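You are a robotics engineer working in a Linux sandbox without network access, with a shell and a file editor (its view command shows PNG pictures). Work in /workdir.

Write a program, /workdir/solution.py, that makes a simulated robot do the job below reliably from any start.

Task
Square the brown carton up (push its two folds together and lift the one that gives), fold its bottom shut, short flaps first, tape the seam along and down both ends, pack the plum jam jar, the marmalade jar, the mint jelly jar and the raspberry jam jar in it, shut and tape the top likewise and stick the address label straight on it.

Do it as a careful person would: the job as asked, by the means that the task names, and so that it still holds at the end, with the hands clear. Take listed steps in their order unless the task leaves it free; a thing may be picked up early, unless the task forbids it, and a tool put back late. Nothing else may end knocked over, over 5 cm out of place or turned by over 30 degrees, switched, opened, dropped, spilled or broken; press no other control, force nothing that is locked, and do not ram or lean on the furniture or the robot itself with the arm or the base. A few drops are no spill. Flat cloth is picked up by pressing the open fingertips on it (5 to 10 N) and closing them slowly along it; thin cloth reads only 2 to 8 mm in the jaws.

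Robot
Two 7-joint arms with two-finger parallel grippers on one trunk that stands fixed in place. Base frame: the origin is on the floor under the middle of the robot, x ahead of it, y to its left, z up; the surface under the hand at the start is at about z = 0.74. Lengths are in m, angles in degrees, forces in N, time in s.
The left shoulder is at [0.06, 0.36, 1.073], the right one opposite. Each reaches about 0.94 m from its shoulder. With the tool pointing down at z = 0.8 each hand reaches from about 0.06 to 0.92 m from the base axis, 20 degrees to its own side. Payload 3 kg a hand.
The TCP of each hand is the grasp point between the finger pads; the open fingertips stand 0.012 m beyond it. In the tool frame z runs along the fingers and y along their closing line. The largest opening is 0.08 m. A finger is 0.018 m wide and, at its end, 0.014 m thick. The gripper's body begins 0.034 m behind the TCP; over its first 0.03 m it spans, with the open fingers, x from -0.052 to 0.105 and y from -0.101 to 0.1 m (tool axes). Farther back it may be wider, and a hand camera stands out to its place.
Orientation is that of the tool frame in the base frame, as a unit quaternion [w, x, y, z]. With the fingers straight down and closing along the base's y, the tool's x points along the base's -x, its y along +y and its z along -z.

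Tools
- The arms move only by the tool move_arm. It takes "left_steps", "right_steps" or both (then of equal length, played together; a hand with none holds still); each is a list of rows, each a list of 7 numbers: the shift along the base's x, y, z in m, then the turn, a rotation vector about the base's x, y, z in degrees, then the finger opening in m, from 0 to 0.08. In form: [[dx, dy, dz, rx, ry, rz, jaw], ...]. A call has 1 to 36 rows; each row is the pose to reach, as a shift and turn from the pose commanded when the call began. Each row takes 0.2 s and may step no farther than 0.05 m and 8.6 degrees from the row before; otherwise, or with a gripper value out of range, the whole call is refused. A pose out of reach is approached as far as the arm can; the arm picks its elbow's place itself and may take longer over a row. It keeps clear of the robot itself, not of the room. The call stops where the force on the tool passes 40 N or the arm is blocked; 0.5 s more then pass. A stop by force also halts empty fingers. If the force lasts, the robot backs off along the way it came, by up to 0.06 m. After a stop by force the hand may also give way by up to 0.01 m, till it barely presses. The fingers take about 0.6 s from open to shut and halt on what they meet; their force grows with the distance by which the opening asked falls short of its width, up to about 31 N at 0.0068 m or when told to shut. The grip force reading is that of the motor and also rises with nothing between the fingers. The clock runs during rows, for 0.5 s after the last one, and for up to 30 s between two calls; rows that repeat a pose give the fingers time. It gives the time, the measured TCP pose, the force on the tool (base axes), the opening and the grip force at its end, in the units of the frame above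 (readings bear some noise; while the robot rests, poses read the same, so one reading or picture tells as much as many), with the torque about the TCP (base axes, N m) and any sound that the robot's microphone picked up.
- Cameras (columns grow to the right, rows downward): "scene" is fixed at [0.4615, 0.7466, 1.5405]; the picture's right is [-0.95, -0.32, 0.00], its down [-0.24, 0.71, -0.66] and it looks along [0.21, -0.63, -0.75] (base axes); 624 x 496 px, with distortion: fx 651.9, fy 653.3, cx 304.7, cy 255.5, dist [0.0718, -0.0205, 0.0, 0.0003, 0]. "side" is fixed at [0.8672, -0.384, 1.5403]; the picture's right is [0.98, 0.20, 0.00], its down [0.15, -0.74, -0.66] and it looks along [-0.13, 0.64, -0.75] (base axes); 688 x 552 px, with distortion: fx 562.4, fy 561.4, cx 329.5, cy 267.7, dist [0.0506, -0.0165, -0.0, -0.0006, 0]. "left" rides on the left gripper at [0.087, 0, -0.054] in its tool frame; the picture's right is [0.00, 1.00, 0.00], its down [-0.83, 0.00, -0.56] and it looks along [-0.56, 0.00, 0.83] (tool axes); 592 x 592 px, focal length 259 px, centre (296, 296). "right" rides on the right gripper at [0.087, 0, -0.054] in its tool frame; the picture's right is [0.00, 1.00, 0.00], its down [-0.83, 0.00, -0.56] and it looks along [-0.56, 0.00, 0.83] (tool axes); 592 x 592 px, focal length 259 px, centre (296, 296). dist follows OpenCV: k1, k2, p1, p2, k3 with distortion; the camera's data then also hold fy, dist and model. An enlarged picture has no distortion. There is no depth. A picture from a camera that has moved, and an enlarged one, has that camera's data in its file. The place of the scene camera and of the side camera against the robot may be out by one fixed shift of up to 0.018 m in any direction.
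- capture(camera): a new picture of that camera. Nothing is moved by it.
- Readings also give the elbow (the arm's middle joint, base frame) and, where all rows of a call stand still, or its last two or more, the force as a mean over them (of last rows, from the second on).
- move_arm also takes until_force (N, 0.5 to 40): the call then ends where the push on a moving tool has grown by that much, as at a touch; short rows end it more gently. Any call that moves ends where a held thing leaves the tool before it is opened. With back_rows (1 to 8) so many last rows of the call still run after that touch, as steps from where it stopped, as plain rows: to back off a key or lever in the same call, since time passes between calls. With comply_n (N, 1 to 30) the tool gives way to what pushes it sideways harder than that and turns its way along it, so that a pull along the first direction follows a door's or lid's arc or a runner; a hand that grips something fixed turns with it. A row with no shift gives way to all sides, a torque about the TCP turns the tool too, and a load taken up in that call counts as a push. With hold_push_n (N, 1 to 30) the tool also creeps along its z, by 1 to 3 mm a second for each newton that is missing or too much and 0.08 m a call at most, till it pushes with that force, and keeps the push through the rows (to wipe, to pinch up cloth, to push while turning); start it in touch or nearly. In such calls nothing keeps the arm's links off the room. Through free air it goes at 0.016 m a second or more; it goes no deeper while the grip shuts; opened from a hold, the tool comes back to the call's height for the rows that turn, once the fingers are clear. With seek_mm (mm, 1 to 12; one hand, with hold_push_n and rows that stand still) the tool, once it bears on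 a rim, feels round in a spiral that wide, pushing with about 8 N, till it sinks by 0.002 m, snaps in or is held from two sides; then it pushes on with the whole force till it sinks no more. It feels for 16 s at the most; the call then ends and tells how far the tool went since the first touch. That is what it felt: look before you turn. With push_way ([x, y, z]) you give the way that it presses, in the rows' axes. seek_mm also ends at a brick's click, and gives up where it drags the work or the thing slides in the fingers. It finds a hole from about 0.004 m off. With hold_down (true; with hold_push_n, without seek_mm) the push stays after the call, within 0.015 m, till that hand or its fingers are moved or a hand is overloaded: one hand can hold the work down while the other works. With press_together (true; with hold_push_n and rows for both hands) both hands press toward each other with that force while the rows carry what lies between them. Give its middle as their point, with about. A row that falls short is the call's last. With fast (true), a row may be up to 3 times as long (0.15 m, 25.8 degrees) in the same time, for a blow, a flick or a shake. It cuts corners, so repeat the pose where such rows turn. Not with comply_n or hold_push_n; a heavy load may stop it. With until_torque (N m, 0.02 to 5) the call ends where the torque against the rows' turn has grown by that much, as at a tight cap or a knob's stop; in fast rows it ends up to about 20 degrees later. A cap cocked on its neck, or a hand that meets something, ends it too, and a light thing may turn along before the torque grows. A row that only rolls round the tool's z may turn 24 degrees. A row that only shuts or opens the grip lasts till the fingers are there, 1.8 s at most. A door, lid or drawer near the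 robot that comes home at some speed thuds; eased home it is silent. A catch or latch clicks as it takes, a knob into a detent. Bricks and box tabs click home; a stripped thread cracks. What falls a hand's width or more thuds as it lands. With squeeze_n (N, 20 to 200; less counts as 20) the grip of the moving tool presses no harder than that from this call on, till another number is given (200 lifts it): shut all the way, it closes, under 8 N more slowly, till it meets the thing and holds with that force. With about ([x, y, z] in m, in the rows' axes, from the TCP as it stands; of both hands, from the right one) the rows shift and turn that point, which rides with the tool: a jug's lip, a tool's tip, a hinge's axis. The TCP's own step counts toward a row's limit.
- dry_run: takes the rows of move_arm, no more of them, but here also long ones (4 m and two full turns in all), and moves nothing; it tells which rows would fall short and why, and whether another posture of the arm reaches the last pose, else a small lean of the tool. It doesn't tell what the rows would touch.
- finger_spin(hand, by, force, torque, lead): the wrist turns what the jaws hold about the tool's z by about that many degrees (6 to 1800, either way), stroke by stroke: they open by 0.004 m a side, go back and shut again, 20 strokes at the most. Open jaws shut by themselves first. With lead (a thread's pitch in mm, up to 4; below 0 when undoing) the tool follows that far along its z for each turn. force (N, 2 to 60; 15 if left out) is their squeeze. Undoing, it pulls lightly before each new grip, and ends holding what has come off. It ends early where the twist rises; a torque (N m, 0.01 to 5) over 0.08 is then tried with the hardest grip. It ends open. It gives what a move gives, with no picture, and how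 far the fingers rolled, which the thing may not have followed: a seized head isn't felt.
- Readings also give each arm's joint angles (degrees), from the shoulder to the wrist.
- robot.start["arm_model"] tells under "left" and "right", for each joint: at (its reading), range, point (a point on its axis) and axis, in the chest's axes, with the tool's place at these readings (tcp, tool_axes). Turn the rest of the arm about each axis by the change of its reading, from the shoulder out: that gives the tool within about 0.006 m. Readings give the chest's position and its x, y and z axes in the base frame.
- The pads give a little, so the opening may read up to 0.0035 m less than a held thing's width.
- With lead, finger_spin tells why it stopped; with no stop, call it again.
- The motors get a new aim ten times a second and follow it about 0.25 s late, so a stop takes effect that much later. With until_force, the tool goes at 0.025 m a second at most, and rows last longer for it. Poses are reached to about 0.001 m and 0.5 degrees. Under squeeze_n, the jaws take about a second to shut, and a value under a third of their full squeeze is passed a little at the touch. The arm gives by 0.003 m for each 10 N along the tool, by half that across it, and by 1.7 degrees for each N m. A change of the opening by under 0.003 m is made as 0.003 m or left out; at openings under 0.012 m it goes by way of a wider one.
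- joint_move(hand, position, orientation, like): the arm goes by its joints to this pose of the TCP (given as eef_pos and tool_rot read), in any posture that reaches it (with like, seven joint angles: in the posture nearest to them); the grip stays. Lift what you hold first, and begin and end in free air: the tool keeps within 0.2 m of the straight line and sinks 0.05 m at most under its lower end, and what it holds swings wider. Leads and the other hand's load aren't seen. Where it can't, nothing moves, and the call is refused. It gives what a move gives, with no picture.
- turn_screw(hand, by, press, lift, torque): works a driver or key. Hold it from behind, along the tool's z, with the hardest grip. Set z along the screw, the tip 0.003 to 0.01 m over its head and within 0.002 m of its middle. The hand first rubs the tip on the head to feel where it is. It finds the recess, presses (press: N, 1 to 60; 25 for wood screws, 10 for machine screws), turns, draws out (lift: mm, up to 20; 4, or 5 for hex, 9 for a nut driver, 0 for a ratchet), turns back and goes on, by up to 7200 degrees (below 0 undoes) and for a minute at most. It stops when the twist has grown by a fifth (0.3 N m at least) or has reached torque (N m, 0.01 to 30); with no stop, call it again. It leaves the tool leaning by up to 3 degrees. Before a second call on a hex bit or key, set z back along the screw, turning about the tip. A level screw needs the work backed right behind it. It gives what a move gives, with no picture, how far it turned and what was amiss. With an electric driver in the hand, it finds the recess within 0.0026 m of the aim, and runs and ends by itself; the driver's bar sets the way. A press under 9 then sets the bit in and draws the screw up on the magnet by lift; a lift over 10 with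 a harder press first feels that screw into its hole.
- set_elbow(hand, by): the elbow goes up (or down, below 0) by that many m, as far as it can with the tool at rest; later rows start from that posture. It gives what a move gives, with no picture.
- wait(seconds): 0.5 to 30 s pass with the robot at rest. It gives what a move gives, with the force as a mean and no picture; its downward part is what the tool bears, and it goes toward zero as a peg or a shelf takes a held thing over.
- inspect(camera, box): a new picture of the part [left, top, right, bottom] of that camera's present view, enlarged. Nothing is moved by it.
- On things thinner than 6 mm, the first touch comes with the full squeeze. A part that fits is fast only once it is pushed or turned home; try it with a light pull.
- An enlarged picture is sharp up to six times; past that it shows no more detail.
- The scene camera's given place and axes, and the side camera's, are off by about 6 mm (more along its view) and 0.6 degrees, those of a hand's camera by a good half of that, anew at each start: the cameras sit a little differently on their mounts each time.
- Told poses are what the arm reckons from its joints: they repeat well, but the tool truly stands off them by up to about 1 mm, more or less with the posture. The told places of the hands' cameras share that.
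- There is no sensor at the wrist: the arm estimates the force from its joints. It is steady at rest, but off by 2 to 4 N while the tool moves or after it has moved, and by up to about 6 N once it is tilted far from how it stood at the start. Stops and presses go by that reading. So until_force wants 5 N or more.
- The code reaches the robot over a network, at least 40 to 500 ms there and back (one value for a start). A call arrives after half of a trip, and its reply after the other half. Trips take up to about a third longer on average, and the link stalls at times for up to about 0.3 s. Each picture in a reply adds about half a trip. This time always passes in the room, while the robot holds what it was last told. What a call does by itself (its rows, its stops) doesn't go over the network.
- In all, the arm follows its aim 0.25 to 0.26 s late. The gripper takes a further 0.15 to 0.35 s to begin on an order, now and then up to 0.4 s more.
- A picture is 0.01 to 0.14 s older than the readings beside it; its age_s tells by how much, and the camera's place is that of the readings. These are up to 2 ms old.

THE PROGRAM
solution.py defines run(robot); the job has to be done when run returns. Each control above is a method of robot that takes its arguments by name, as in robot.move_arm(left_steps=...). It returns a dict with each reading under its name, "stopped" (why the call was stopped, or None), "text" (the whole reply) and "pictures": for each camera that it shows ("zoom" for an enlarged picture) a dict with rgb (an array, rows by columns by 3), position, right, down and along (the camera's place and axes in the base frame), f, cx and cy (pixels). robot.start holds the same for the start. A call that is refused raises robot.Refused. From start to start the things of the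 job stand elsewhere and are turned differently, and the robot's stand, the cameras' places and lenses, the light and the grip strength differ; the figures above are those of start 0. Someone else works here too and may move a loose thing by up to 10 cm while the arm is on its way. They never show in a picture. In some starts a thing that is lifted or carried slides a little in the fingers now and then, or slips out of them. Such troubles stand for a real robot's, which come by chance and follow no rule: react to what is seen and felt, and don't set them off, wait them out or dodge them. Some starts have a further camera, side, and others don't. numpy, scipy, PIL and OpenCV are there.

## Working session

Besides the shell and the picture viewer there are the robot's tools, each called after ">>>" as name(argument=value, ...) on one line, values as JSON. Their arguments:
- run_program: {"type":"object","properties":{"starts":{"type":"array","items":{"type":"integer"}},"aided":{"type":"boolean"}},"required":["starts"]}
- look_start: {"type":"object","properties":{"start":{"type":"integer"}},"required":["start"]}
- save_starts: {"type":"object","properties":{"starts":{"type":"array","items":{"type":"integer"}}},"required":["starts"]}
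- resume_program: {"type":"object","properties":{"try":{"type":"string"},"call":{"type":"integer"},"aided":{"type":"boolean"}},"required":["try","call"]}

Start 0 reads:
time_s: 0.0
left_eef_pos: [0.3872, 0.3757, 0.9977]
left_tool_rot: [0.0, 0.0, 1.0, 0.0]
left_force: [0.0, 0.0, 0.0]
left_torque: [0.0, 0.0, 0.0]
left_width: 0.0799
left_finger_force: 0.2
left_joint angles: [-6.5, -34.8, 4.1, 163.3, 3.0, 51.5, -5.0]
left_elbow: [-0.0509, 0.3411, 1.3789]
right_eef_pos: [0.6247, -0.0168, 1.0183]
right_tool_rot: [0.0, 0.0, 1.0, 0.0]
right_force: [0.0, 0.0, 0.0]
right_torque: [0.0, 0.0, 0.0]
right_width: 0.0799
right_finger_force: 0.1
right_joint angles: [27.1, 22.2, 4.9, 96.1, -2.1, 61.8, 32.6]
right_elbow: [0.2313, -0.265, 1.334]
chest position: [-0.0002, -0.0001, 1.0731]
chest axes: [[1.0, 0.0, 0.0], [0.0, 1.0, 0.0], [0.0, 0.0, 1.0]]
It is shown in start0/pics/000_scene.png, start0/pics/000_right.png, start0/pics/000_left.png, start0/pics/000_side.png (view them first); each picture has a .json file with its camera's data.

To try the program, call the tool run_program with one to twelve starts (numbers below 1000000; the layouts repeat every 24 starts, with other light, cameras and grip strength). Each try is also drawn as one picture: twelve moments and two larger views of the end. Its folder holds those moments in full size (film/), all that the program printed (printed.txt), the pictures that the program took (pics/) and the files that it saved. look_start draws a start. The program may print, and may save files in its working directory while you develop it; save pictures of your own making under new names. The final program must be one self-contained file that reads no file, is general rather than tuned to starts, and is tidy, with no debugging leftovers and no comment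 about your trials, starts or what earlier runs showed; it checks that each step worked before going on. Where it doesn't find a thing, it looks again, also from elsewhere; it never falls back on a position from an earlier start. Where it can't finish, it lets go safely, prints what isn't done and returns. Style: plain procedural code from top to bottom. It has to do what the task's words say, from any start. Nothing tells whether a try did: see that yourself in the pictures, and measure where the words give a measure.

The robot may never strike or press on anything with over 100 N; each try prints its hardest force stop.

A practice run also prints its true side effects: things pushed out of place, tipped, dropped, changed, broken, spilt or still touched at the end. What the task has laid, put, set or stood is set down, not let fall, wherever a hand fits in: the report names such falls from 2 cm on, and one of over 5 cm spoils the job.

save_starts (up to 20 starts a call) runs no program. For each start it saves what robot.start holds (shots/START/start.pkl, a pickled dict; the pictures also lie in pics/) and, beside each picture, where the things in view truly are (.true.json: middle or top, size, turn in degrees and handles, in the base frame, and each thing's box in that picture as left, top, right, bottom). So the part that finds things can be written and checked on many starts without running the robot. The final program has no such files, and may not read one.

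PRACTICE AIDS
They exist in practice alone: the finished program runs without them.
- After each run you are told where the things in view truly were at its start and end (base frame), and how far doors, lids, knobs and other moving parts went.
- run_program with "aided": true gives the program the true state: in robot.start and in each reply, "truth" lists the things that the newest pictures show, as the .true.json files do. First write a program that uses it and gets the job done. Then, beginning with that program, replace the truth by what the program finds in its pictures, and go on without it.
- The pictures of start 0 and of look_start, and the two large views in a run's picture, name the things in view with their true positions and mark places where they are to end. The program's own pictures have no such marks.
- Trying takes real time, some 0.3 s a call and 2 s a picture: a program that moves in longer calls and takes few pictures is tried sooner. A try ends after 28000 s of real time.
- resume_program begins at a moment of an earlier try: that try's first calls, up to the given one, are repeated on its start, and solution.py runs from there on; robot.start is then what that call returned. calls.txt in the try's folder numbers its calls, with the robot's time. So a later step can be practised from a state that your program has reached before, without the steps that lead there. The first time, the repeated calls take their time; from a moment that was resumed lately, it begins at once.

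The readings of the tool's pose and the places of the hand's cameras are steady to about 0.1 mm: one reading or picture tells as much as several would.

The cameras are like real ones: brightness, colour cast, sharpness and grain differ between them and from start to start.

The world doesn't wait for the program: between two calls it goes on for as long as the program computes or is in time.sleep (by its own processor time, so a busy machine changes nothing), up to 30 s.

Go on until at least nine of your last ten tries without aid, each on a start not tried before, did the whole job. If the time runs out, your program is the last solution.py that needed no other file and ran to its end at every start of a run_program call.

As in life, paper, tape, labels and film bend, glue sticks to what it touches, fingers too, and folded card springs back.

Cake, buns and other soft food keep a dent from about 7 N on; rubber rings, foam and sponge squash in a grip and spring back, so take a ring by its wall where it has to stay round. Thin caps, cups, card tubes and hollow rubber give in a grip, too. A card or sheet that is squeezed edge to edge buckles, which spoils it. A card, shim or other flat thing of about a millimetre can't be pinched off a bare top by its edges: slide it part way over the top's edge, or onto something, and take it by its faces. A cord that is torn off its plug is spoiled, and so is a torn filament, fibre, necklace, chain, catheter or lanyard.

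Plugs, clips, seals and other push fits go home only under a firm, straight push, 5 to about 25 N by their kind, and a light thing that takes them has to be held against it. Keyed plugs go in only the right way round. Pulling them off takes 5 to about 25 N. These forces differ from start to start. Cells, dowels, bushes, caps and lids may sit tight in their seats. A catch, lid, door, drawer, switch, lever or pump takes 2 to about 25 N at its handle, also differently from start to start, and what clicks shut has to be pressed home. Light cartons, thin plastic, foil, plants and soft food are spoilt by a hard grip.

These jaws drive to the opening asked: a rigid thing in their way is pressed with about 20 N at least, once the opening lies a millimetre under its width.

```bash
cd /workdir; ls -laR . | head -50; nproc; free -g; python3 -c "import numpy, scipy, cv2, PIL; print(numpy.__version__, scipy.__version__, cv2.__version__, PIL.__version__)"; python3 --version
```

```text
.:
total 16
drwxr-xr-x  4 agent agent 4096 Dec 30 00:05 .
drwxr-xr-x 22 root  root  4096 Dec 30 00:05 ..
drwxr-xr-x  2 agent agent 4096 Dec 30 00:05 pics
drwxr-xr-x  3 agent agent 4096 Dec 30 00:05 start0

./pics:
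total 8
drwxr-xr-x 2 agent agent 4096 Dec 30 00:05 .
drwxr-xr-x 4 agent agent 4096 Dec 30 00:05 ..

./start0:
total 12
drwxr-xr-x 3 agent agent 4096 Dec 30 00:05 .
drwxr-xr-x 4 agent agent 4096 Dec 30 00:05 ..
drwxr-xr-x 2 agent agent 4096 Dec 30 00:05 pics

./start0/pics:
total 1888
drwxr-xr-x 2 agent agent   4096 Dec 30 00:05 .
drwxr-xr-x 3 agent agent   4096 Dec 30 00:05 ..
-rw-r--r-- 1 agent agent    193 Jan  1  1970 000_left.json
-rw-r--r-- 1 agent agent 440501 Jan  1  1970 000_left.png
-rw-r--r-- 1 agent agent    194 Jan  1  1970 000_right.json
-rw-r--r-- 1 agent agent 482265 Jan  1  1970 000_right.png
-rw-r--r-- 1 agent agent    273 Jan  1  1970 000_scene.json
-rw-r--r-- 1 agent agent 463671 Jan  1  1970 000_scene.png
-rw-r--r-- 1 agent agent    273 Jan  1  1970 000_side.json
-rw-r--r-- 1 agent agent 515289 Jan  1  1970 000_side.png
2
               total        used        free      shared  buff/cache   available
Mem:               3           0           3           0           0           3
Swap:              0           0           0
2.3.5 1.16.1 4.12.0 12.3.0
Python 3.13.15
```

View /workdir/start0/pics/000_scene.png

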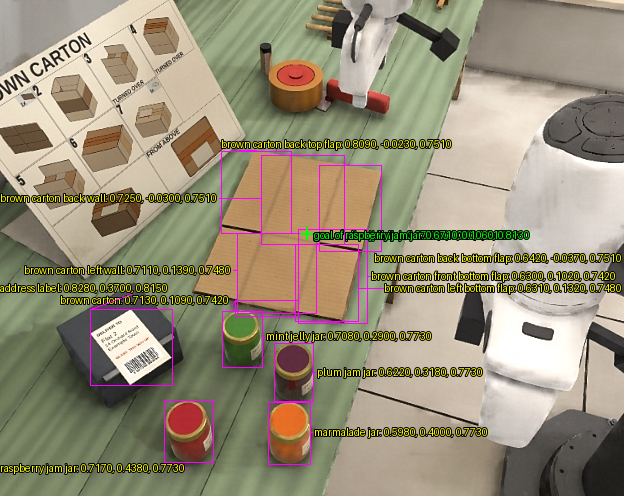

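View /workdir/start0/pics/000_side.png

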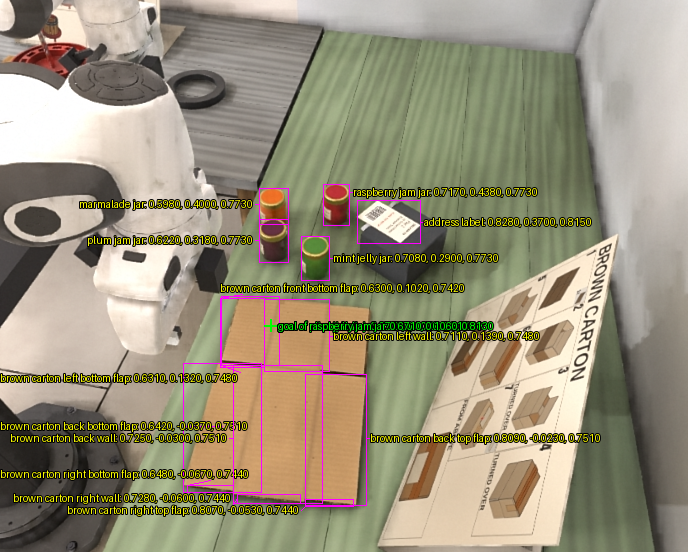

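View /workdir/start0/pics/000_left.png

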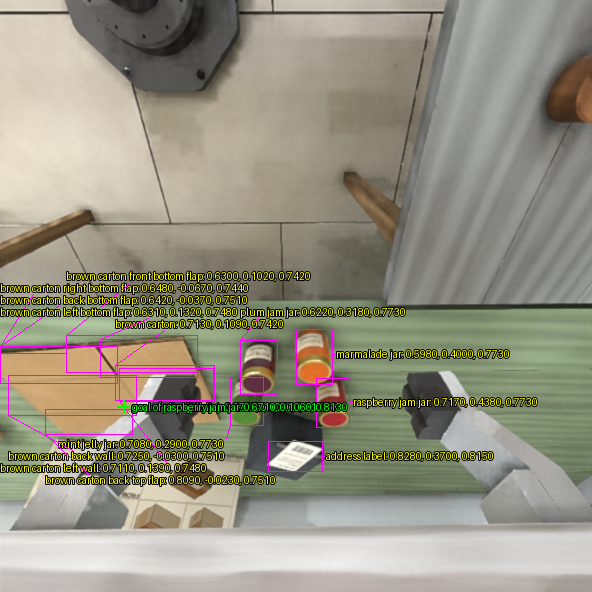

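View /workdir/start0/pics/000_right.png

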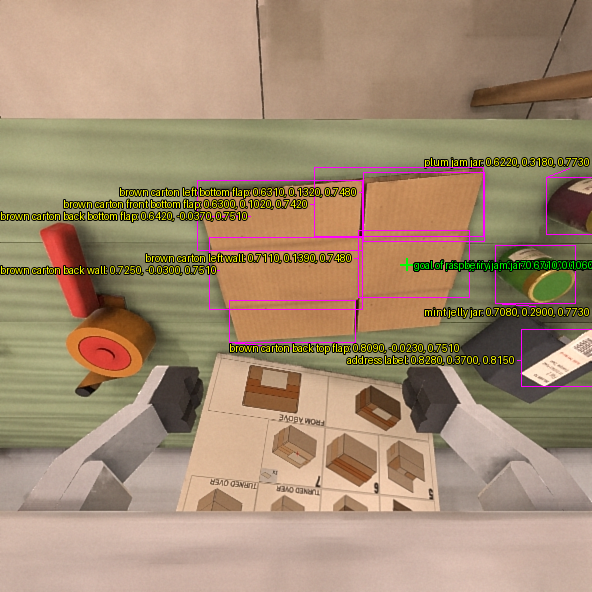

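>>> save_starts(starts=[0,1,2,3,4,5,6,7,8,9,10,11])

```text
shots/0: start.pkl, pics/000_scene.true.json, pics/000_right.true.json, pics/000_left.true.json, pics/000_side.true.json
shots/1: start.pkl, pics/000_scene.true.json, pics/000_right.true.json, pics/000_left.true.json, pics/000_side.true.json
shots/2: start.pkl, pics/000_scene.true.json, pics/000_right.true.json, pics/000_left.true.json, pics/000_side.true.json
shots/3: start.pkl, pics/000_scene.true.json, pics/000_right.true.json, pics/000_left.true.json, pics/000_side.true.json
shots/4: start.pkl, pics/000_scene.true.json, pics/000_right.true.json, pics/000_left.true.json, pics/000_side.true.json
shots/5: start.pkl, pics/000_scene.true.json, pics/000_right.true.json, pics/000_left.true.json, pics/000_side.true.json
shots/6: start.pkl, pics/000_scene.true.json, pics/000_right.true.json, pics/000_left.true.json, pics/000_side.true.json
shots/7: start.pkl, pics/000_scene.true.json, pics/000_right.true.json, pics/000_left.true.json, pics/000_side.true.json
shots/8: start.pkl, pics/000_scene.true.json, pics/000_right.true.json, pics/000_left.true.json, pics/000_side.true.json
shots/9: start.pkl, pics/000_scene.true.json, pics/000_right.true.json, pics/000_left.true.json, pics/000_side.true.json
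shots/10: start.pkl, pics/000_scene.true.json, pics/000_right.true.json, pics/000_left.true.json, pics/000_side.true.json
shots/11: start.pkl, pics/000_scene.true.json, pics/000_right.true.json, pics/000_left.true.json, pics/000_side.true.json
```

```bash
cd /workdir; cat start0/pics/*.json; ls -R shots | head -40
```

```text
{"position": [0.3006, 0.3754, 1.0514], "right": [0.001, 1.0, 0.0002], "down": [0.827, -0.0009, 0.5621], "along": [0.5621, -0.0004, -0.827], "f": 259.0, "cx": 296.0, "cy": 296.0, "age_s": 0.046}{"position": [0.5386, -0.0159, 1.0719], "right": [0.001, 1.0, 0.0001], "down": [0.8272, -0.0009, 0.562], "along": [0.562, -0.0005, -0.8272], "f": 259.0, "cx": 296.0, "cy": 296.0, "age_s": 0.031}{"position": [0.4615, 0.7466, 1.5405], "right": [-0.9484, -0.317, 0.0], "down": [-0.2374, 0.7102, -0.6628], "along": [0.2101, -0.6286, -0.7488], "f": 651.9, "cx": 304.7, "cy": 255.5, "fy": 653.3, "dist": [0.0718, -0.0205, 0.0, 0.0003, 0], "model": "radial", "age_s": 0.053}{"position": [0.8672, -0.384, 1.5403], "right": [0.9802, 0.1981, 0.0], "down": [0.1495, -0.7394, -0.6565], "along": [-0.1301, 0.6435, -0.7543], "f": 562.4, "cx": 329.5, "cy": 267.7, "fy": 561.4, "dist": [0.0506, -0.0165, -0.0, -0.0006, 0], "model": "radial", "age_s": 0.04}shots:
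0
1
10
11
2
3
4
5
6
7
8
9

shots/0:
pics
start.pkl

shots/0/pics:
000_left.json
000_left.png
000_left.true.json
000_right.json
000_right.png
000_right.true.json
000_scene.json
000_scene.png
000_scene.true.json
000_side.json
000_side.png
000_side.true.json

shots/1:
pics
start.pkl

shots/1/pics:
000_left.json
000_left.png
000_left.true.json
```

>>> save_starts(starts=[12,13,14,15,16,17,18,19,20,21,22,23])

```text
shots/12: start.pkl, pics/000_scene.true.json, pics/000_right.true.json, pics/000_left.true.json, pics/000_side.true.json
shots/13: start.pkl, pics/000_scene.true.json, pics/000_right.true.json, pics/000_left.true.json, pics/000_side.true.json
shots/14: start.pkl, pics/000_scene.true.json, pics/000_right.true.json, pics/000_left.true.json, pics/000_side.true.json
shots/15: start.pkl, pics/000_scene.true.json, pics/000_right.true.json, pics/000_left.true.json, pics/000_side.true.json
shots/16: start.pkl, pics/000_scene.true.json, pics/000_right.true.json, pics/000_left.true.json, pics/000_side.true.json
shots/17: start.pkl, pics/000_scene.true.json, pics/000_right.true.json, pics/000_left.true.json, pics/000_side.true.json
shots/18: start.pkl, pics/000_scene.true.json, pics/000_right.true.json, pics/000_left.true.json, pics/000_side.true.json
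shots/19: start.pkl, pics/000_scene.true.json, pics/000_right.true.json, pics/000_left.true.json, pics/000_side.true.json
shots/20: start.pkl, pics/000_scene.true.json, pics/000_right.true.json, pics/000_left.true.json, pics/000_side.true.json
shots/21: start.pkl, pics/000_scene.true.json, pics/000_right.true.json, pics/000_left.true.json, pics/000_side.true.json
shots/22: start.pkl, pics/000_scene.true.json, pics/000_right.true.json, pics/000_left.true.json, pics/000_side.true.json
shots/23: start.pkl, pics/000_scene.true.json, pics/000_right.true.json, pics/000_left.true.json, pics/000_side.true.json
```

```bash
cd /workdir; python3 -c "
import json,pickle
for c in ['scene','right']:
    d=json.load(open(f'shots/0/pics/000_{c}.true.json'))
    print(c)
    for x in (d if isinstance(d,list) else d.items()): print(x)
s=pickle.load(open('shots/0/start.pkl','rb'))
for k,v in s.items():
    if k!='pictures': print(k,':',v)
"
```

```text
scene
('time_s', 0.0)
('things', [{'name': 'brown carton', 'centre': [0.713, 0.109, 0.742], 'size': [0.2, 0.096, 0.004], 'yaw': -85.0, 'tilt': 0, 'foot_top_z': [0.74, 0.743], 'box': [235, 300, 298, 316]}, {'name': 'plum jam jar', 'centre': [0.622, 0.318, 0.773], 'size': [0.052, 0.052, 0.067], 'yaw': -85.0, 'tilt': 0, 'foot_top_z': [0.74, 0.807], 'box': [274, 343, 313, 401]}, {'name': 'brown carton inside', 'top': [0.671, 0.106, 0.813], 'size': [0.188, 0.128], 'yaw': -85.0}, {'name': 'marmalade jar', 'centre': [0.598, 0.4, 0.773], 'size': [0.052, 0.052, 0.067], 'yaw': -72.0, 'tilt': 0, 'foot_top_z': [0.74, 0.807], 'box': [268, 402, 310, 464]}, {'name': 'mint jelly jar', 'centre': [0.708, 0.29, 0.773], 'size': [0.052, 0.052, 0.067], 'yaw': -81.0, 'tilt': 0, 'foot_top_z': [0.74, 0.807], 'box': [222, 311, 262, 367]}, {'name': 'raspberry jam jar',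 'centre': [0.717, 0.438, 0.773], 'size': [0.052, 0.052, 0.067], 'yaw': -62.0, 'tilt': 0, 'foot_top_z': [0.74, 0.807], 'box': [164, 400, 213, 462]}, {'name': 'address label', 'centre': [0.828, 0.37, 0.815], 'size': [0.06, 0.1, 0.0], 'yaw': -121.0, 'tilt': 0, 'foot_top_z': [0.814, 0.816], 'box': [90, 309, 172, 385]}, {'name': 'brown carton back bottom flap', 'centre': [0.642, -0.037, 0.751], 'handles': [[0.617, -0.072, 0.751]], 'moves': 'turns', 'axis': [0.09, -1.0, 0.0], 'pivot': [0.677, -0.034, 0.751], 'now': 0.0, 'shut_open': [90.0, 0.0], 'box': [319, 165, 381, 251]}, {'name': 'brown carton right bottom flap', 'centre': [0.648, -0.067, 0.744], 'handles': [[0.619, -0.047, 0.743]], 'moves': 'turns', 'axis': [-0.09, 1.0, -0.03], 'pivot': [0.684, -0.064, 0.744], 'now': -0.0, 'shut_open': [90.0, 0.0]}, {'name': 'brown carton back wall', 'centre': [0.725, -0.03, 0.751], 'moves': 'turns', 'axis': [-1.0, -0.09, 0.0], 'pivot': [0.734, -0.13, 0.749], 'now': 178.0, 'shut_open': [90.0, 0.0], 'box': [261, 155, 344, 244]}, {'name': 'brown carton right wall', 'centre': [0.728, -0.06, 0.744], 'moves': 'turns', 'axis': [-1.0, -0.09, 0.0], 'pivot': [0.722, 0.009, 0.743], 'now': 2.0, 'shut_open': [90.0, 0.0]}, {'name': 'brown carton front bottom flap', 'centre': [0.63, 0.102, 0.742], 'handles': [[0.6, 0.132, 0.742]], 'moves': 'turns', 'axis': [-0.09, 1.0, 0.0], 'pivot': [0.665, 0.105, 0.742], 'now': 0.0, 'shut_open': [90.0, 0.0], 'box': [298, 229, 367, 323]}, {'name': 'brown carton left bottom flap', 'centre': [0.631, 0.132, 0.748], 'handles': [[0.606, 0.108, 0.749]], 'moves': 'turns', 'axis': [0.09, -1.0, 0.03], 'pivot': [0.667, 0.135, 0.748], 'now': 0.0, 'shut_open': [90.0, 0.0], 'box': [295, 244, 358, 321]}, {'name': 'brown carton left wall', 'centre': [0.711, 0.139, 0.748], 'moves':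 'turns', 'axis': [-1.0, -0.09, 0.0], 'pivot': [0.717, 0.069, 0.749], 'now': 2.0, 'shut_open': [90.0, 0.0], 'box': [237, 233, 316, 313]}, {'name': 'brown carton back top flap', 'centre': [0.809, -0.023, 0.751], 'handles': [[0.836, -0.021, 0.751]], 'moves': 'turns', 'axis': [-0.09, 1.0, 0.0], 'pivot': [0.773, -0.026, 0.751], 'now': 0.0, 'shut_open': [90.0, 0.0], 'box': [221, 151, 291, 233]}, {'name': 'brown carton right top flap', 'centre': [0.807, -0.053, 0.744], 'handles': [[0.834, -0.051, 0.744]], 'moves': 'turns', 'axis': [0.09, -1.0, 0.03], 'pivot': [0.772, -0.057, 0.744], 'now': -0.0, 'shut_open': [90.0, 0.0]}])
right
('time_s', 0.0)
('things', [{'name': 'brown carton', 'centre': [0.713, 0.109, 0.742], 'size': [0.2, 0.096, 0.004], 'yaw': -85.0, 'tilt': 0, 'foot_top_z': [0.74, 0.743]}, {'name': 'plum jam jar', 'centre': [0.622, 0.318, 0.773], 'size': [0.052, 0.052, 0.067], 'yaw': -85.0, 'tilt': 0, 'foot_top_z': [0.74, 0.807], 'box': [546, 177, 592, 234]}, {'name': 'brown carton inside', 'top': [0.671, 0.106, 0.813], 'size': [0.188, 0.128], 'yaw': -85.0}, {'name': 'marmalade jar', 'centre': [0.598, 0.4, 0.773], 'size': [0.052, 0.052, 0.067], 'yaw': -72.0, 'tilt': 0, 'foot_top_z': [0.74, 0.807]}, {'name': 'mint jelly jar', 'centre': [0.708, 0.29, 0.773], 'size': [0.052, 0.052, 0.067], 'yaw': -81.0, 'tilt': 0, 'foot_top_z': [0.74, 0.807], 'box': [495, 245, 575, 303]}, {'name': 'raspberry jam jar', 'centre': [0.717, 0.438, 0.773], 'size': [0.052, 0.052, 0.067], 'yaw': -62.0, 'tilt': 0, 'foot_top_z': [0.74, 0.807]}, {'name': 'address label', 'centre': [0.828, 0.37, 0.815], 'size': [0.06, 0.1, 0.0], 'yaw': -121.0, 'tilt': 0, 'foot_top_z': [0.814, 0.816], 'box': [521, 329, 592, 386]}, {'name': 'brown carton back bottom flap', 'centre': [0.642, -0.037, 0.751], 'handles': [[0.617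, -0.072, 0.751]], 'moves': 'turns', 'axis': [0.09, -1.0, 0.0], 'pivot': [0.677, -0.034, 0.751], 'now': 0.0, 'shut_open': [90.0, 0.0], 'box': [197, 180, 362, 250]}, {'name': 'brown carton right bottom flap', 'centre': [0.648, -0.067, 0.744], 'handles': [[0.619, -0.047, 0.743]], 'moves': 'turns', 'axis': [-0.09, 1.0, -0.03], 'pivot': [0.684, -0.064, 0.744], 'now': -0.0, 'shut_open': [90.0, 0.0]}, {'name': 'brown carton back wall', 'centre': [0.725, -0.03, 0.751], 'moves': 'turns', 'axis': [-1.0, -0.09, 0.0], 'pivot': [0.734, -0.13, 0.749], 'now': 178.0, 'shut_open': [90.0, 0.0], 'box': [209, 237, 362, 309]}, {'name': 'brown carton right wall', 'centre': [0.728, -0.06, 0.744], 'moves': 'turns', 'axis': [-1.0, -0.09, 0.0], 'pivot': [0.722, 0.009, 0.743], 'now': 2.0, 'shut_open': [90.0, 0.0]}, {'name': 'brown carton front bottom flap', 'centre': [0.63, 0.102, 0.742], 'handles': [[0.6, 0.132, 0.742]], 'moves': 'turns', 'axis': [-0.09, 1.0, 0.0], 'pivot': [0.665, 0.105, 0.742], 'now': 0.0, 'shut_open': [90.0, 0.0], 'box': [314, 167, 483, 236]}, {'name': 'brown carton left bottom flap', 'centre': [0.631, 0.132, 0.748], 'handles': [[0.606, 0.108, 0.749]], 'moves': 'turns', 'axis': [0.09, -1.0, 0.03], 'pivot': [0.667, 0.135, 0.748], 'now': 0.0, 'shut_open': [90.0, 0.0], 'box': [363, 172, 484, 241]}, {'name': 'brown carton left wall', 'centre': [0.711, 0.139, 0.748], 'moves': 'turns', 'axis': [-1.0, -0.09, 0.0], 'pivot': [0.717, 0.069, 0.749], 'now': 2.0, 'shut_open': [90.0, 0.0], 'box': [358, 230, 469, 297]}, {'name': 'brown carton back top flap', 'centre': [0.809, -0.023, 0.751], 'handles': [[0.836, -0.021, 0.751]], 'moves': 'turns', 'axis': [-0.09, 1.0, 0.0], 'pivot': [0.773, -0.026, 0.751], 'now': 0.0, 'shut_open': [90.0, 0.0], 'box': [229, 300, 355, 342]}, {'name': 'brown carton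 right top flap', 'centre': [0.807, -0.053, 0.744], 'handles': [[0.834, -0.051, 0.744]], 'moves': 'turns', 'axis': [0.09, -1.0, 0.03], 'pivot': [0.772, -0.057, 0.744], 'now': -0.0, 'shut_open': [90.0, 0.0]}])
stopped : None
text : time_s: 0.0
left_eef_pos: [0.3872, 0.3757, 0.9977]
left_tool_rot: [0.0, 0.0, 1.0, 0.0]
left_force: [0.0, 0.0, 0.0]
left_torque: [0.0, 0.0, 0.0]
left_width: 0.0799
left_finger_force: 0.2
left_joint angles: [-6.5, -34.8, 4.1, 163.3, 3.0, 51.5, -5.0]
left_elbow: [-0.0509, 0.3411, 1.3789]
right_eef_pos: [0.6247, -0.0168, 1.0183]
right_tool_rot: [0.0, 0.0, 1.0, 0.0]
right_force: [0.0, 0.0, 0.0]
right_torque: [0.0, 0.0, 0.0]
right_width: 0.0799
right_finger_force: 0.1
right_joint angles: [27.1, 22.2, 4.9, 96.1, -2.1, 61.8, 32.6]
right_elbow: [0.2313, -0.265, 1.334]
chest position: [-0.0002, -0.0001, 1.0731]
chest axes: [[1.0, 0.0, 0.0], [0.0, 1.0, 0.0], [0.0, 0.0, 1.0]]
time_s : 0.0
left_eef_pos : [0.3872, 0.3757, 0.9977]
left_tool_rot : [0.0, 0.0, 1.0, 0.0]
left_force : [0.0, 0.0, 0.0]
left_torque : [0.0, 0.0, 0.0]
left_width : 0.0799
left_finger_force : 0.2
left_joint angles : [-6.5, -34.8, 4.1, 163.3, 3.0, 51.5, -5.0]
left_elbow : [-0.0509, 0.3411, 1.3789]
right_eef_pos : [0.6247, -0.0168, 1.0183]
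right_tool_rot : [0.0, 0.0, 1.0, 0.0]
right_force : [0.0, 0.0, 0.0]
right_torque : [0.0, 0.0, 0.0]
right_width : 0.0799
right_finger_force : 0.1
right_joint angles : [27.1, 22.2, 4.9, 96.1, -2.1, 61.8, 32.6]
right_elbow : [0.2313, -0.265, 1.334]
chest position : [-0.0002, -0.0001, 1.0731]
chest axes : [[1.0, 0.0, 0.0], [0.0, 1.0, 0.0], [0.0, 0.0, 1.0]]
arm_model : {'left': {'at': [-6.53, -34.81, 4.1, 163.29, 2.98, 51.5, -5.01], 'range': [[-164.0, 164.0], [-99.0, 99.0], [-164.0, 164.0], [6.0, 174.0], [-164.0, 164.0], [-33.0, 179.0], [-209.0, 119.0]], 'point': [[0.06, 0.36, 0.0], [0.06, 0.36, 0.0], [-0.1192, 0.3395, 0.2594], [-0.0514, 0.3413, 0.3064], [0.2994, 0.3678, 0.1318], [0.2994, 0.3678, 0.1318], [0.387, 0.3755, 0.0248]], 'axis': [[0.0, 0.0, -1.0], [-0.1136, 0.9935, 0.0], [0.5672, 0.0649, -0.821], [-0.055, 0.9977, 0.0409], [-0.7796, -0.0685, 0.6226], [-0.0873, 0.9962, 0.0002], [0.0, -0.0002, 1.0]], 'slides': [False, False, False, False, False, False, False], 'tcp': [0.387, 0.3755, -0.0752], 'tool_axes': [[-1.0, 0.0001, 0.0], [0.0001, 1.0, 0.0002], [0.0, 0.0002, -1.0]]}, 'right': {'at': [27.07, 22.21, 4.86, 96.13, -2.09, 61.76, 32.57], 'range': [[-164.0, 164.0], [-99.0, 99.0], [-164.0, 164.0], [6.0, 174.0], [-164.0, 164.0], [-33.0, 179.0], [-209.0, 119.0]], 'point': [[0.06, -0.36, 0.0], [0.06, -0.36, 0.0], [0.1663, -0.3056, 0.2926], [0.2309, -0.2648, 0.2615], [0.5505, -0.0643, 0.1524], [0.5505, -0.0643, 0.1524], [0.6247, -0.0169, 0.0454]], 'axis': [[0.0, 0.0, 1.0], [-0.4551, 0.8904, 0.0], [0.3365, 0.172, 0.9258], [-0.5233, 0.8515, 0.032], [0.7425, 0.4741, -0.4732], [-0.5382, 0.8428, -0.0001], [-0.0001, -0.0001, -1.0]], 'slides': [False, False, False, False, False, False, False], 'tcp': [0.6247, -0.0169, -0.0546], 'tool_axes': [[-1.0, 0.0002, 0.0001], [0.0002, 1.0, -0.0001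], [-0.0001, -0.0001, -1.0]]}}
```

```bash
cd /workdir; mkdir -p v; cat > mont.py <<'E'
import sys
from PIL import Image, ImageDraw
def mont(files,out,cols=3,w=620,labels=None):
    ims=[Image.open(f).convert('RGB') if isinstance(f,str) else Image.fromarray(f) for f in files]
    ims=[i.resize((w,int(i.height*w/i.width)),Image.LANCZOS) for i in ims]
    h=max(i.height for i in ims); rows=(len(ims)+cols-1)//cols
    M=Image.new('RGB',(w*cols,h*rows))
    for k,i in enumerate(ims):
        ImageDraw.Draw(i).text((4,4),labels[k] if labels else (files[k][-30:] if isinstance(files[k],str) else str(k)),fill=(255,255,0))
        M.paste(i,((k%cols)*w,(k//cols)*h))
    M.save(out)
if __name__=='__main__':
    mont(sys.argv[4:],sys.argv[1],int(sys.argv[2]),int(sys.argv[3]))
E
python3 mont.py v/s0.png 4 480 $(for i in 0 1 2 3 4 5 6 7 8 9 10 11; do echo shots/$i/pics/000_scene.png; done)
python3 mont.py v/s1.png 4 480 $(for i in 12 13 14 15 16 17 18 19 20 21 22 23; do echo shots/$i/pics/000_scene.png; done)
python3 - <<'E'
import json,pickle,glob
for s in range(24):
    T={}
    for f in glob.glob(f'shots/{s}/pics/*.true.json'):
        for t in json.load(open(f))['things']: T[t['name']]=t
    st=pickle.load(open(f'shots/{s}/start.pkl','rb'))
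    print(s, list(st['pictures']), st['left_eef_pos'], st['right_eef_pos'])
    for n,t in T.items():
        if 'moves' not in t: print('   ',n,t.get('centre',t.get('top')),t['size'],t['yaw'],t.get('foot_top_z'))
E
```

```text
0 ['scene', 'right', 'left', 'side'] [0.3872, 0.3757, 0.9977] [0.6247, -0.0168, 1.0183]
    brown carton [0.713, 0.109, 0.742] [0.2, 0.096, 0.004] -85.0 [0.74, 0.743]
    plum jam jar [0.622, 0.318, 0.773] [0.052, 0.052, 0.067] -85.0 [0.74, 0.807]
    brown carton inside [0.671, 0.106, 0.813] [0.188, 0.128] -85.0 None
    marmalade jar [0.598, 0.4, 0.773] [0.052, 0.052, 0.067] -72.0 [0.74, 0.807]
    mint jelly jar [0.708, 0.29, 0.773] [0.052, 0.052, 0.067] -81.0 [0.74, 0.807]
    raspberry jam jar [0.717, 0.438, 0.773] [0.052, 0.052, 0.067] -62.0 [0.74, 0.807]
    address label [0.828, 0.37, 0.815] [0.06, 0.1, 0.0] -121.0 [0.814, 0.816]
1 ['scene', 'right', 'left', 'side'] [0.3886, 0.3773, 1.0365] [0.5883, -0.0276, 1.0685]
    brown carton [0.721, 0.101, 0.742] [0.2, 0.096, 0.004] -106.0 [0.74, 0.743]
    plum jam jar [0.608, 0.306, 0.773] [0.052, 0.052, 0.067] -110.0 [0.74, 0.807]
    brown carton inside [0.68, 0.113, 0.813] [0.188, 0.128] -106.0 None
    marmalade jar [0.595, 0.445, 0.773] [0.052, 0.052, 0.067] -72.0 [0.74, 0.807]
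    mint jelly jar [0.713, 0.305, 0.773] [0.052, 0.052, 0.067] -44.0 [0.74, 0.807]
    raspberry jam jar [0.694, 0.443, 0.773] [0.052, 0.052, 0.067] -74.0 [0.74, 0.807]
    address label [0.828, 0.434, 0.815] [0.06, 0.1, 0.0] -122.0 [0.814, 0.816]
    pressing block [0.28, 0.64, 0.758] [0.05, 0.048, 0.036] 0.0 [0.74, 0.776]
2 ['scene', 'right', 'left', 'side'] [0.4199, 0.3991, 1.0692] [0.4826, -0.05, 0.9882]
    brown carton [0.705, 0.109, 0.742] [0.2, 0.096, 0.004] -75.0 [0.74, 0.743]
    plum jam jar [0.6, 0.309, 0.773] [0.052, 0.052, 0.067] -86.0 [0.74, 0.807]
    brown carton inside [0.665, 0.098, 0.813] [0.188, 0.128] -75.0 None
    marmalade jar [0.618, 0.404, 0.773] [0.052, 0.052, 0.067] -75.0 [0.74, 0.807]
    mint jelly jar [0.69, 0.278, 0.773] [0.052, 0.052, 0.067] -77.0 [0.74, 0.807]
    raspberry jam jar [0.706, 0.387, 0.773] [0.052, 0.052, 0.067] -81.0 [0.74, 0.807]
    address label [0.806, 0.346, 0.815] [0.06, 0.1, 0.0] -90.0 [0.814, 0.816]
    pressing block [0.28, 0.64, 0.758] [0.05, 0.048, 0.036] 0.0 [0.74, 0.776]
3 ['scene', 'right', 'left', 'side'] [0.4096, 0.4077, 1.0432] [0.4093, 0.0315, 1.0778]
    brown carton [0.682, 0.103, 0.742] [0.2, 0.096, 0.004] -74.0 [0.74, 0.743]
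    plum jam jar [0.618, 0.312, 0.773] [0.052, 0.052, 0.067] -108.0 [0.74, 0.807]
    brown carton inside [0.642, 0.092, 0.813] [0.188, 0.128] -74.0 None
    marmalade jar [0.609, 0.399, 0.773] [0.052, 0.052, 0.067] -85.0 [0.74, 0.807]
    mint jelly jar [0.709, 0.314, 0.773] [0.052, 0.052, 0.067] -79.0 [0.74, 0.807]
    raspberry jam jar [0.691, 0.453, 0.773] [0.052, 0.052, 0.067] -53.0 [0.74, 0.807]
    address label [0.822, 0.39, 0.815] [0.06, 0.1, 0.0] -77.0 [0.814, 0.816]
    pressing block [0.195, 0.65, 0.758] [0.05, 0.048, 0.036] 0.0 [0.74, 0.776]
4 ['scene', 'right', 'left', 'side'] [0.395, 0.3703, 1.0556] [0.6664, 0.0116, 1.0175]
    brown carton [0.665, 0.106, 0.742] [0.2, 0.096, 0.004] -73.0 [0.74, 0.743]
    plum jam jar [0.612, 0.321, 0.773] [0.052, 0.052, 0.067] -81.0 [0.74, 0.807]
    brown carton inside [0.625, 0.093, 0.813] [0.188, 0.128] -73.0 None
    marmalade jar [0.612, 0.409, 0.773] [0.052, 0.052, 0.067] -108.0 [0.74, 0.807]
    mint jelly jar [0.712, 0.279, 0.773] [0.052, 0.052, 0.067] -79.0 [0.74, 0.807]
    raspberry jam jar [0.719, 0.43, 0.773] [0.052, 0.052, 0.067] -84.0 [0.74, 0.807]
    address label [0.825, 0.388, 0.815] [0.06, 0.1, 0.0] -116.0 [0.814, 0.816]
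5 ['scene', 'right', 'left', 'side'] [0.4255, 0.3488, 1.0534] [0.4848, 0.0245, 1.0931]
    brown carton [0.757, 0.146, 0.742] [0.2, 0.096, 0.004] -92.0 [0.74, 0.743]
    plum jam jar [0.604, 0.28, 0.773] [0.052, 0.052, 0.067] -70.0 [0.74, 0.807]
    brown carton inside [0.715, 0.147, 0.813] [0.188, 0.128] -92.0 None
    marmalade jar [0.613, 0.396, 0.773] [0.052, 0.052, 0.067] -91.0 [0.74, 0.807]
    mint jelly jar [0.722, 0.291, 0.773] [0.052, 0.052, 0.067] -83.0 [0.74, 0.807]
    raspberry jam jar [0.724, 0.413, 0.773] [0.052, 0.052, 0.067] -49.0 [0.74, 0.807]
    address label [0.841, 0.377, 0.815] [0.06, 0.1, 0.0] -120.0 [0.814, 0.816]
    pressing block [0.28, 0.64, 0.758] [0.05, 0.048, 0.036] 0.0 [0.74, 0.776]
6 ['scene', 'right', 'left', 'side'] [0.4494, 0.5, 1.0044] [0.4851, 0.0162, 1.0725]
    brown carton [0.689, 0.123, 0.742] [0.2, 0.096, 0.004] -63.0 [0.74, 0.743]
    plum jam jar [0.601, 0.315, 0.773] [0.052, 0.052, 0.067] -106.0 [0.74, 0.807]
    brown carton inside [0.652, 0.104, 0.813] [0.188, 0.128] -63.0 None
    marmalade jar [0.599, 0.412, 0.773] [0.052, 0.052, 0.067] -81.0 [0.74, 0.807]
    mint jelly jar [0.708, 0.313, 0.773] [0.052, 0.052, 0.067] -93.0 [0.74, 0.807]
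    raspberry jam jar [0.721, 0.408, 0.773] [0.052, 0.052, 0.067] -64.0 [0.74, 0.807]
    address label [0.83, 0.325, 0.815] [0.06, 0.1, 0.0] -56.0 [0.814, 0.816]
    pressing block [0.195, 0.65, 0.758] [0.05, 0.048, 0.036] 0.0 [0.74, 0.776]
    basket hoop [0.285, 0.81, 0.75] [0.152, 0.152, 0.02] 0.0 [0.74, 0.76]
7 ['scene', 'right', 'left', 'side'] [0.4707, 0.4031, 1.0036] [0.6695, 0.0048, 0.9887]
    brown carton [0.725, 0.113, 0.742] [0.2, 0.096, 0.004] -90.0 [0.74, 0.743]
    plum jam jar [0.61, 0.32, 0.773] [0.052, 0.052, 0.067] -90.0 [0.74, 0.807]
    brown carton inside [0.683, 0.112, 0.813] [0.188, 0.128] -90.0 None
    marmalade jar [0.62, 0.425, 0.773] [0.052, 0.052, 0.067] -95.0 [0.74, 0.807]
    mint jelly jar [0.726, 0.309, 0.773] [0.052, 0.052, 0.067] -54.0 [0.74, 0.807]
    raspberry jam jar [0.731, 0.436, 0.773] [0.052, 0.052, 0.067] -84.0 [0.74, 0.807]
    address label [0.837, 0.304, 0.815] [0.06, 0.1, 0.0] -85.0 [0.814, 0.816]
8 ['scene', 'right', 'left', 'side'] [0.3777, 0.3733, 1.0323] [0.5584, -0.0074, 0.9961]
    brown carton [0.73, 0.097, 0.742] [0.2, 0.096, 0.004] -97.0 [0.74, 0.743]
    plum jam jar [0.599, 0.331, 0.773] [0.052, 0.052, 0.067] -105.0 [0.74, 0.807]
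    brown carton inside [0.688, 0.103, 0.813] [0.188, 0.128] -97.0 None
    marmalade jar [0.618, 0.438, 0.773] [0.052, 0.052, 0.067] -78.0 [0.74, 0.807]
    mint jelly jar [0.691, 0.301, 0.773] [0.052, 0.052, 0.067] -84.0 [0.74, 0.807]
    raspberry jam jar [0.704, 0.416, 0.773] [0.052, 0.052, 0.067] -57.0 [0.74, 0.807]
    address label [0.822, 0.361, 0.815] [0.06, 0.1, 0.0] -108.0 [0.814, 0.816]
9 ['scene', 'right', 'left', 'side'] [0.4779, 0.5084, 1.0615] [0.6293, -0.0301, 1.0689]
    brown carton [0.722, 0.077, 0.742] [0.2, 0.096, 0.004] -115.0 [0.74, 0.743]
    plum jam jar [0.604, 0.278, 0.773] [0.052, 0.052, 0.067] -78.0 [0.74, 0.807]
    brown carton inside [0.684, 0.095, 0.813] [0.188, 0.128] -115.0 None
    marmalade jar [0.603, 0.444, 0.773] [0.052, 0.052, 0.067] -76.0 [0.74, 0.807]
    mint jelly jar [0.722, 0.281, 0.773] [0.052, 0.052, 0.067] -62.0 [0.74, 0.807]
    raspberry jam jar [0.689, 0.403, 0.773] [0.052, 0.052, 0.067] -38.0 [0.74, 0.807]
    address label [0.832, 0.362, 0.815] [0.06, 0.1, 0.0] -112.0 [0.814, 0.816]
10 ['scene', 'right', 'left', 'side'] [0.3972, 0.3604, 1.0537] [0.406, -0.06, 1.0689]
    brown carton [0.659, 0.077, 0.742] [0.2, 0.096, 0.004] -56.0 [0.74, 0.743]
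    plum jam jar [0.609, 0.312, 0.773] [0.052, 0.052, 0.067] -84.0 [0.74, 0.807]
    brown carton inside [0.624, 0.054, 0.813] [0.188, 0.128] -56.0 None
    marmalade jar [0.601, 0.403, 0.773] [0.052, 0.052, 0.067] -83.0 [0.74, 0.807]
    mint jelly jar [0.688, 0.307, 0.773] [0.052, 0.052, 0.067] -77.0 [0.74, 0.807]
    raspberry jam jar [0.713, 0.408, 0.773] [0.052, 0.052, 0.067] -69.0 [0.74, 0.807]
    address label [0.824, 0.33, 0.815] [0.06, 0.1, 0.0] -58.0 [0.814, 0.816]
    pressing block [0.28, 0.64, 0.758] [0.05, 0.048, 0.036] 0.0 [0.74, 0.776]
11 ['scene', 'right', 'left', 'side'] [0.4711, 0.4057, 0.9864] [0.5334, -0.0298, 1.0237]
    brown carton [0.691, 0.068, 0.742] [0.2, 0.096, 0.004] -103.0 [0.74, 0.743]
    plum jam jar [0.622, 0.31, 0.773] [0.052, 0.052, 0.067] -87.0 [0.74, 0.807]
    brown carton inside [0.65, 0.078, 0.813] [0.188, 0.128] -103.0 None
    marmalade jar [0.605, 0.454, 0.773] [0.052, 0.052, 0.067] -76.0 [0.74, 0.807]
    mint jelly jar [0.712, 0.299, 0.773] [0.052, 0.052, 0.067] -109.0 [0.74, 0.807]
    raspberry jam jar [0.694, 0.428, 0.773] [0.052, 0.052, 0.067] -69.0 [0.74, 0.807]
    address label [0.848, 0.343, 0.815] [0.06, 0.1, 0.0] -104.0 [0.814, 0.816]
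12 ['scene', 'right', 'left', 'side'] [0.4128, 0.464, 1.0675] [0.6781, -0.0467, 1.0804]
    brown carton [0.692, 0.126, 0.742] [0.2, 0.096, 0.004] -83.0 [0.74, 0.743]
    plum jam jar [0.614, 0.334, 0.773] [0.052, 0.052, 0.067] -90.0 [0.74, 0.807]
    brown carton inside [0.65, 0.121, 0.813] [0.188, 0.128] -83.0 None
    marmalade jar [0.614, 0.409, 0.773] [0.052, 0.052, 0.067] -84.0 [0.74, 0.807]
    mint jelly jar [0.692, 0.286, 0.773] [0.052, 0.052, 0.067] -104.0 [0.74, 0.807]
    raspberry jam jar [0.73, 0.366, 0.773] [0.052, 0.052, 0.067] -75.0 [0.74, 0.807]
    address label [0.865, 0.36, 0.815] [0.06, 0.1, 0.0] -103.0 [0.814, 0.816]
    pressing block [0.28, 0.64, 0.758] [0.05, 0.048, 0.036] 0.0 [0.74, 0.776]
13 ['scene', 'right', 'left', 'side'] [0.409, 0.356, 1.0662] [0.623, 0.0112, 1.0507]
    brown carton [0.699, 0.12, 0.742] [0.2, 0.096, 0.004] -93.0 [0.74, 0.743]
    plum jam jar [0.592, 0.283, 0.773] [0.052, 0.052, 0.067] -108.0 [0.74, 0.807]
    brown carton inside [0.656, 0.122, 0.813] [0.188, 0.128] -93.0 None
    marmalade jar [0.61, 0.427, 0.773] [0.052, 0.052, 0.067] -96.0 [0.74, 0.807]
    mint jelly jar [0.68, 0.285, 0.773] [0.052, 0.052, 0.067] -90.0 [0.74, 0.807]
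    raspberry jam jar [0.707, 0.442, 0.773] [0.052, 0.052, 0.067] -62.0 [0.74, 0.807]
    address label [0.818, 0.339, 0.815] [0.06, 0.1, 0.0] -73.0 [0.814, 0.816]
14 ['scene', 'right', 'left', 'side'] [0.4692, 0.3669, 1.0869] [0.4079, -0.0423, 1.0523]
    brown carton [0.677, 0.066, 0.742] [0.2, 0.096, 0.004] -69.0 [0.74, 0.743]
    plum jam jar [0.604, 0.278, 0.773] [0.052, 0.052, 0.067] -99.0 [0.74, 0.807]
    brown carton inside [0.638, 0.051, 0.813] [0.188, 0.128] -69.0 None
    marmalade jar [0.607, 0.408, 0.773] [0.052, 0.052, 0.067] -88.0 [0.74, 0.807]
    mint jelly jar [0.686, 0.317, 0.773] [0.052, 0.052, 0.067] -49.0 [0.74, 0.807]
    raspberry jam jar [0.693, 0.44, 0.773] [0.052, 0.052, 0.067] -79.0 [0.74, 0.807]
    address label [0.861, 0.316, 0.815] [0.06, 0.1, 0.0] -94.0 [0.814, 0.816]
15 ['scene', 'right', 'left', 'side'] [0.4743, 0.4345, 1.0461] [0.6037, -0.0077, 1.0599]
    brown carton [0.655, 0.083, 0.742] [0.2, 0.096, 0.004] -68.0 [0.74, 0.743]
    plum jam jar [0.609, 0.301, 0.773] [0.052, 0.052, 0.067] -117.0 [0.74, 0.807]
    brown carton inside [0.616, 0.067, 0.813] [0.188, 0.128] -68.0 None
    marmalade jar [0.609, 0.454, 0.773] [0.052, 0.052, 0.067] -72.0 [0.74, 0.807]
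    mint jelly jar [0.719, 0.313, 0.773] [0.052, 0.052, 0.067] -111.0 [0.74, 0.807]
    raspberry jam jar [0.719, 0.403, 0.773] [0.052, 0.052, 0.067] -80.0 [0.74, 0.807]
    address label [0.865, 0.343, 0.815] [0.06, 0.1, 0.0] -98.0 [0.814, 0.816]
16 ['scene', 'right', 'left', 'side'] [0.4177, 0.3472, 1.0472] [0.4848, 0.0228, 1.0187]
    brown carton [0.75, 0.111, 0.742] [0.2, 0.096, 0.004] -89.0 [0.74, 0.743]
    plum jam jar [0.594, 0.304, 0.773] [0.052, 0.052, 0.067] -87.0 [0.74, 0.807]
    brown carton inside [0.708, 0.11, 0.813] [0.188, 0.128] -89.0 None
    marmalade jar [0.587, 0.43, 0.773] [0.052, 0.052, 0.067] -85.0 [0.74, 0.807]
    mint jelly jar [0.715, 0.307, 0.773] [0.052, 0.052, 0.067] -76.0 [0.74, 0.807]
    raspberry jam jar [0.679, 0.439, 0.773] [0.052, 0.052, 0.067] -77.0 [0.74, 0.807]
    address label [0.837, 0.393, 0.815] [0.06, 0.1, 0.0] -93.0 [0.814, 0.816]
    pressing block [0.28, 0.64, 0.758] [0.05, 0.048, 0.036] 0.0 [0.74, 0.776]
17 ['scene', 'right', 'left', 'side'] [0.4071, 0.3669, 1.0396] [0.6647, -0.0163, 1.007]
    brown carton [0.74, 0.12, 0.742] [0.2, 0.096, 0.004] -90.0 [0.74, 0.743]
    plum jam jar [0.615, 0.32, 0.773] [0.052, 0.052, 0.067] -100.0 [0.74, 0.807]
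    brown carton inside [0.698, 0.12, 0.813] [0.188, 0.128] -90.0 None
    marmalade jar [0.615, 0.405, 0.773] [0.052, 0.052, 0.067] -88.0 [0.74, 0.807]
    mint jelly jar [0.7, 0.32, 0.773] [0.052, 0.052, 0.067] -76.0 [0.74, 0.807]
    raspberry jam jar [0.7, 0.405, 0.773] [0.052, 0.052, 0.067] -64.0 [0.74, 0.807]
    address label [0.808, 0.37, 0.815] [0.06, 0.1, 0.0] -90.0 [0.814, 0.816]
18 ['scene', 'right', 'left', 'side'] [0.4173, 0.4068, 1.0176] [0.593, 0.0348, 1.0062]
    brown carton [0.74, 0.12, 0.742] [0.2, 0.096, 0.004] -90.0 [0.74, 0.743]
    plum jam jar [0.615, 0.32, 0.773] [0.052, 0.052, 0.067] -100.0 [0.74, 0.807]
    brown carton inside [0.698, 0.12, 0.813] [0.188, 0.128] -90.0 None
    marmalade jar [0.615, 0.405, 0.773] [0.052, 0.052, 0.067] -88.0 [0.74, 0.807]
    mint jelly jar [0.7, 0.32, 0.773] [0.052, 0.052, 0.067] -76.0 [0.74, 0.807]
    raspberry jam jar [0.7, 0.405, 0.773] [0.052, 0.052, 0.067] -64.0 [0.74, 0.807]
    address label [0.808, 0.37, 0.815] [0.06, 0.1, 0.0] -90.0 [0.814, 0.816]
19 ['scene', 'right', 'left', 'side'] [0.4382, 0.4045, 1.0409] [0.4811, -0.0604, 1.0166]
    brown carton [0.74, 0.12, 0.742] [0.2, 0.096, 0.004] -90.0 [0.74, 0.743]
    plum jam jar [0.615, 0.32, 0.773] [0.052, 0.052, 0.067] -100.0 [0.74, 0.807]
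    brown carton inside [0.698, 0.12, 0.813] [0.188, 0.128] -90.0 None
    marmalade jar [0.615, 0.405, 0.773] [0.052, 0.052, 0.067] -88.0 [0.74, 0.807]
    mint jelly jar [0.7, 0.32, 0.773] [0.052, 0.052, 0.067] -76.0 [0.74, 0.807]
    raspberry jam jar [0.7, 0.405, 0.773] [0.052, 0.052, 0.067] -64.0 [0.74, 0.807]
    address label [0.808, 0.37, 0.815] [0.06, 0.1, 0.0] -90.0 [0.814, 0.816]
    pressing block [0.28, 0.64, 0.758] [0.05, 0.048, 0.036] 0.0 [0.74, 0.776]
20 ['scene', 'right', 'left', 'side'] [0.4142, 0.4384, 1.0823] [0.5735, -0.0253, 1.0401]
    brown carton [0.74, 0.12, 0.742] [0.2, 0.096, 0.004] -90.0 [0.74, 0.743]
    plum jam jar [0.615, 0.32, 0.773] [0.052, 0.052, 0.067] -100.0 [0.74, 0.807]
    brown carton inside [0.698, 0.12, 0.813] [0.188, 0.128] -90.0 None
    marmalade jar [0.615, 0.405, 0.773] [0.052, 0.052, 0.067] -88.0 [0.74, 0.807]
    mint jelly jar [0.7, 0.32, 0.773] [0.052, 0.052, 0.067] -76.0 [0.74, 0.807]
    raspberry jam jar [0.7, 0.405, 0.773] [0.052, 0.052, 0.067] -64.0 [0.74, 0.807]
    address label [0.808, 0.37, 0.815] [0.06, 0.1, 0.0] -90.0 [0.814, 0.816]
    pressing block [0.28, 0.64, 0.758] [0.05, 0.048, 0.036] 0.0 [0.74, 0.776]
21 ['scene', 'right', 'left', 'side'] [0.3896, 0.4364, 1.0196] [0.5692, 0.0252, 1.0748]
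    brown carton [0.74, 0.12, 0.742] [0.2, 0.096, 0.004] -90.0 [0.74, 0.743]
    plum jam jar [0.615, 0.32, 0.773] [0.052, 0.052, 0.067] -100.0 [0.74, 0.807]
    brown carton inside [0.698, 0.12, 0.813] [0.188, 0.128] -90.0 None
    marmalade jar [0.615, 0.405, 0.773] [0.052, 0.052, 0.067] -88.0 [0.74, 0.807]
    mint jelly jar [0.7, 0.32, 0.773] [0.052, 0.052, 0.067] -76.0 [0.74, 0.807]
    raspberry jam jar [0.7, 0.405, 0.773] [0.052, 0.052, 0.067] -64.0 [0.74, 0.807]
    address label [0.808, 0.37, 0.815] [0.06, 0.1, 0.0] -90.0 [0.814, 0.816]
    pressing block [0.195, 0.65, 0.758] [0.05, 0.048, 0.036] 0.0 [0.74, 0.776]
22 ['scene', 'right', 'left', 'side'] [0.5385, 0.4353, 0.9951] [0.4073, -0.0489, 1.0822]
    brown carton [0.74, 0.12, 0.742] [0.2, 0.096, 0.004] -90.0 [0.74, 0.743]
    plum jam jar [0.615, 0.32, 0.773] [0.052, 0.052, 0.067] -100.0 [0.74, 0.807]
    brown carton inside [0.698, 0.12, 0.813] [0.188, 0.128] -90.0 None
    marmalade jar [0.615, 0.405, 0.773] [0.052, 0.052, 0.067] -88.0 [0.74, 0.807]
    mint jelly jar [0.7, 0.32, 0.773] [0.052, 0.052, 0.067] -76.0 [0.74, 0.807]
    raspberry jam jar [0.7, 0.405, 0.773] [0.052, 0.052, 0.067] -64.0 [0.74, 0.807]
    address label [0.808, 0.37, 0.815] [0.06, 0.1, 0.0] -90.0 [0.814, 0.816]
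    label feeder [0.841, 0.37, 0.777] [0.12, 0.118, 0.075] -90.0 [0.74, 0.815]
    pressing block [0.28, 0.64, 0.758] [0.05, 0.048, 0.036] 0.0 [0.74, 0.776]
23 ['scene', 'right', 'left', 'side'] [0.366, 0.4024, 1.0885] [0.5811, 0.0099, 1.0132]
    brown carton [0.74, 0.12, 0.742] [0.2, 0.096, 0.004] -90.0 [0.74, 0.743]
    plum jam jar [0.615, 0.32, 0.773] [0.052, 0.052, 0.067] -100.0 [0.74, 0.807]
    brown carton inside [0.698, 0.12, 0.813] [0.188, 0.128] -90.0 None
    marmalade jar [0.615, 0.405, 0.773] [0.052, 0.052, 0.067] -88.0 [0.74, 0.807]
    mint jelly jar [0.7, 0.32, 0.773] [0.052, 0.052, 0.067] -76.0 [0.74, 0.807]
    raspberry jam jar [0.7, 0.405, 0.773] [0.052, 0.052, 0.067] -64.0 [0.74, 0.807]
    address label [0.808, 0.37, 0.815] [0.06, 0.1, 0.0] -90.0 [0.814, 0.816]
    pressing block [0.28, 0.64, 0.758] [0.05, 0.048, 0.036] 0.0 [0.74, 0.776]
```

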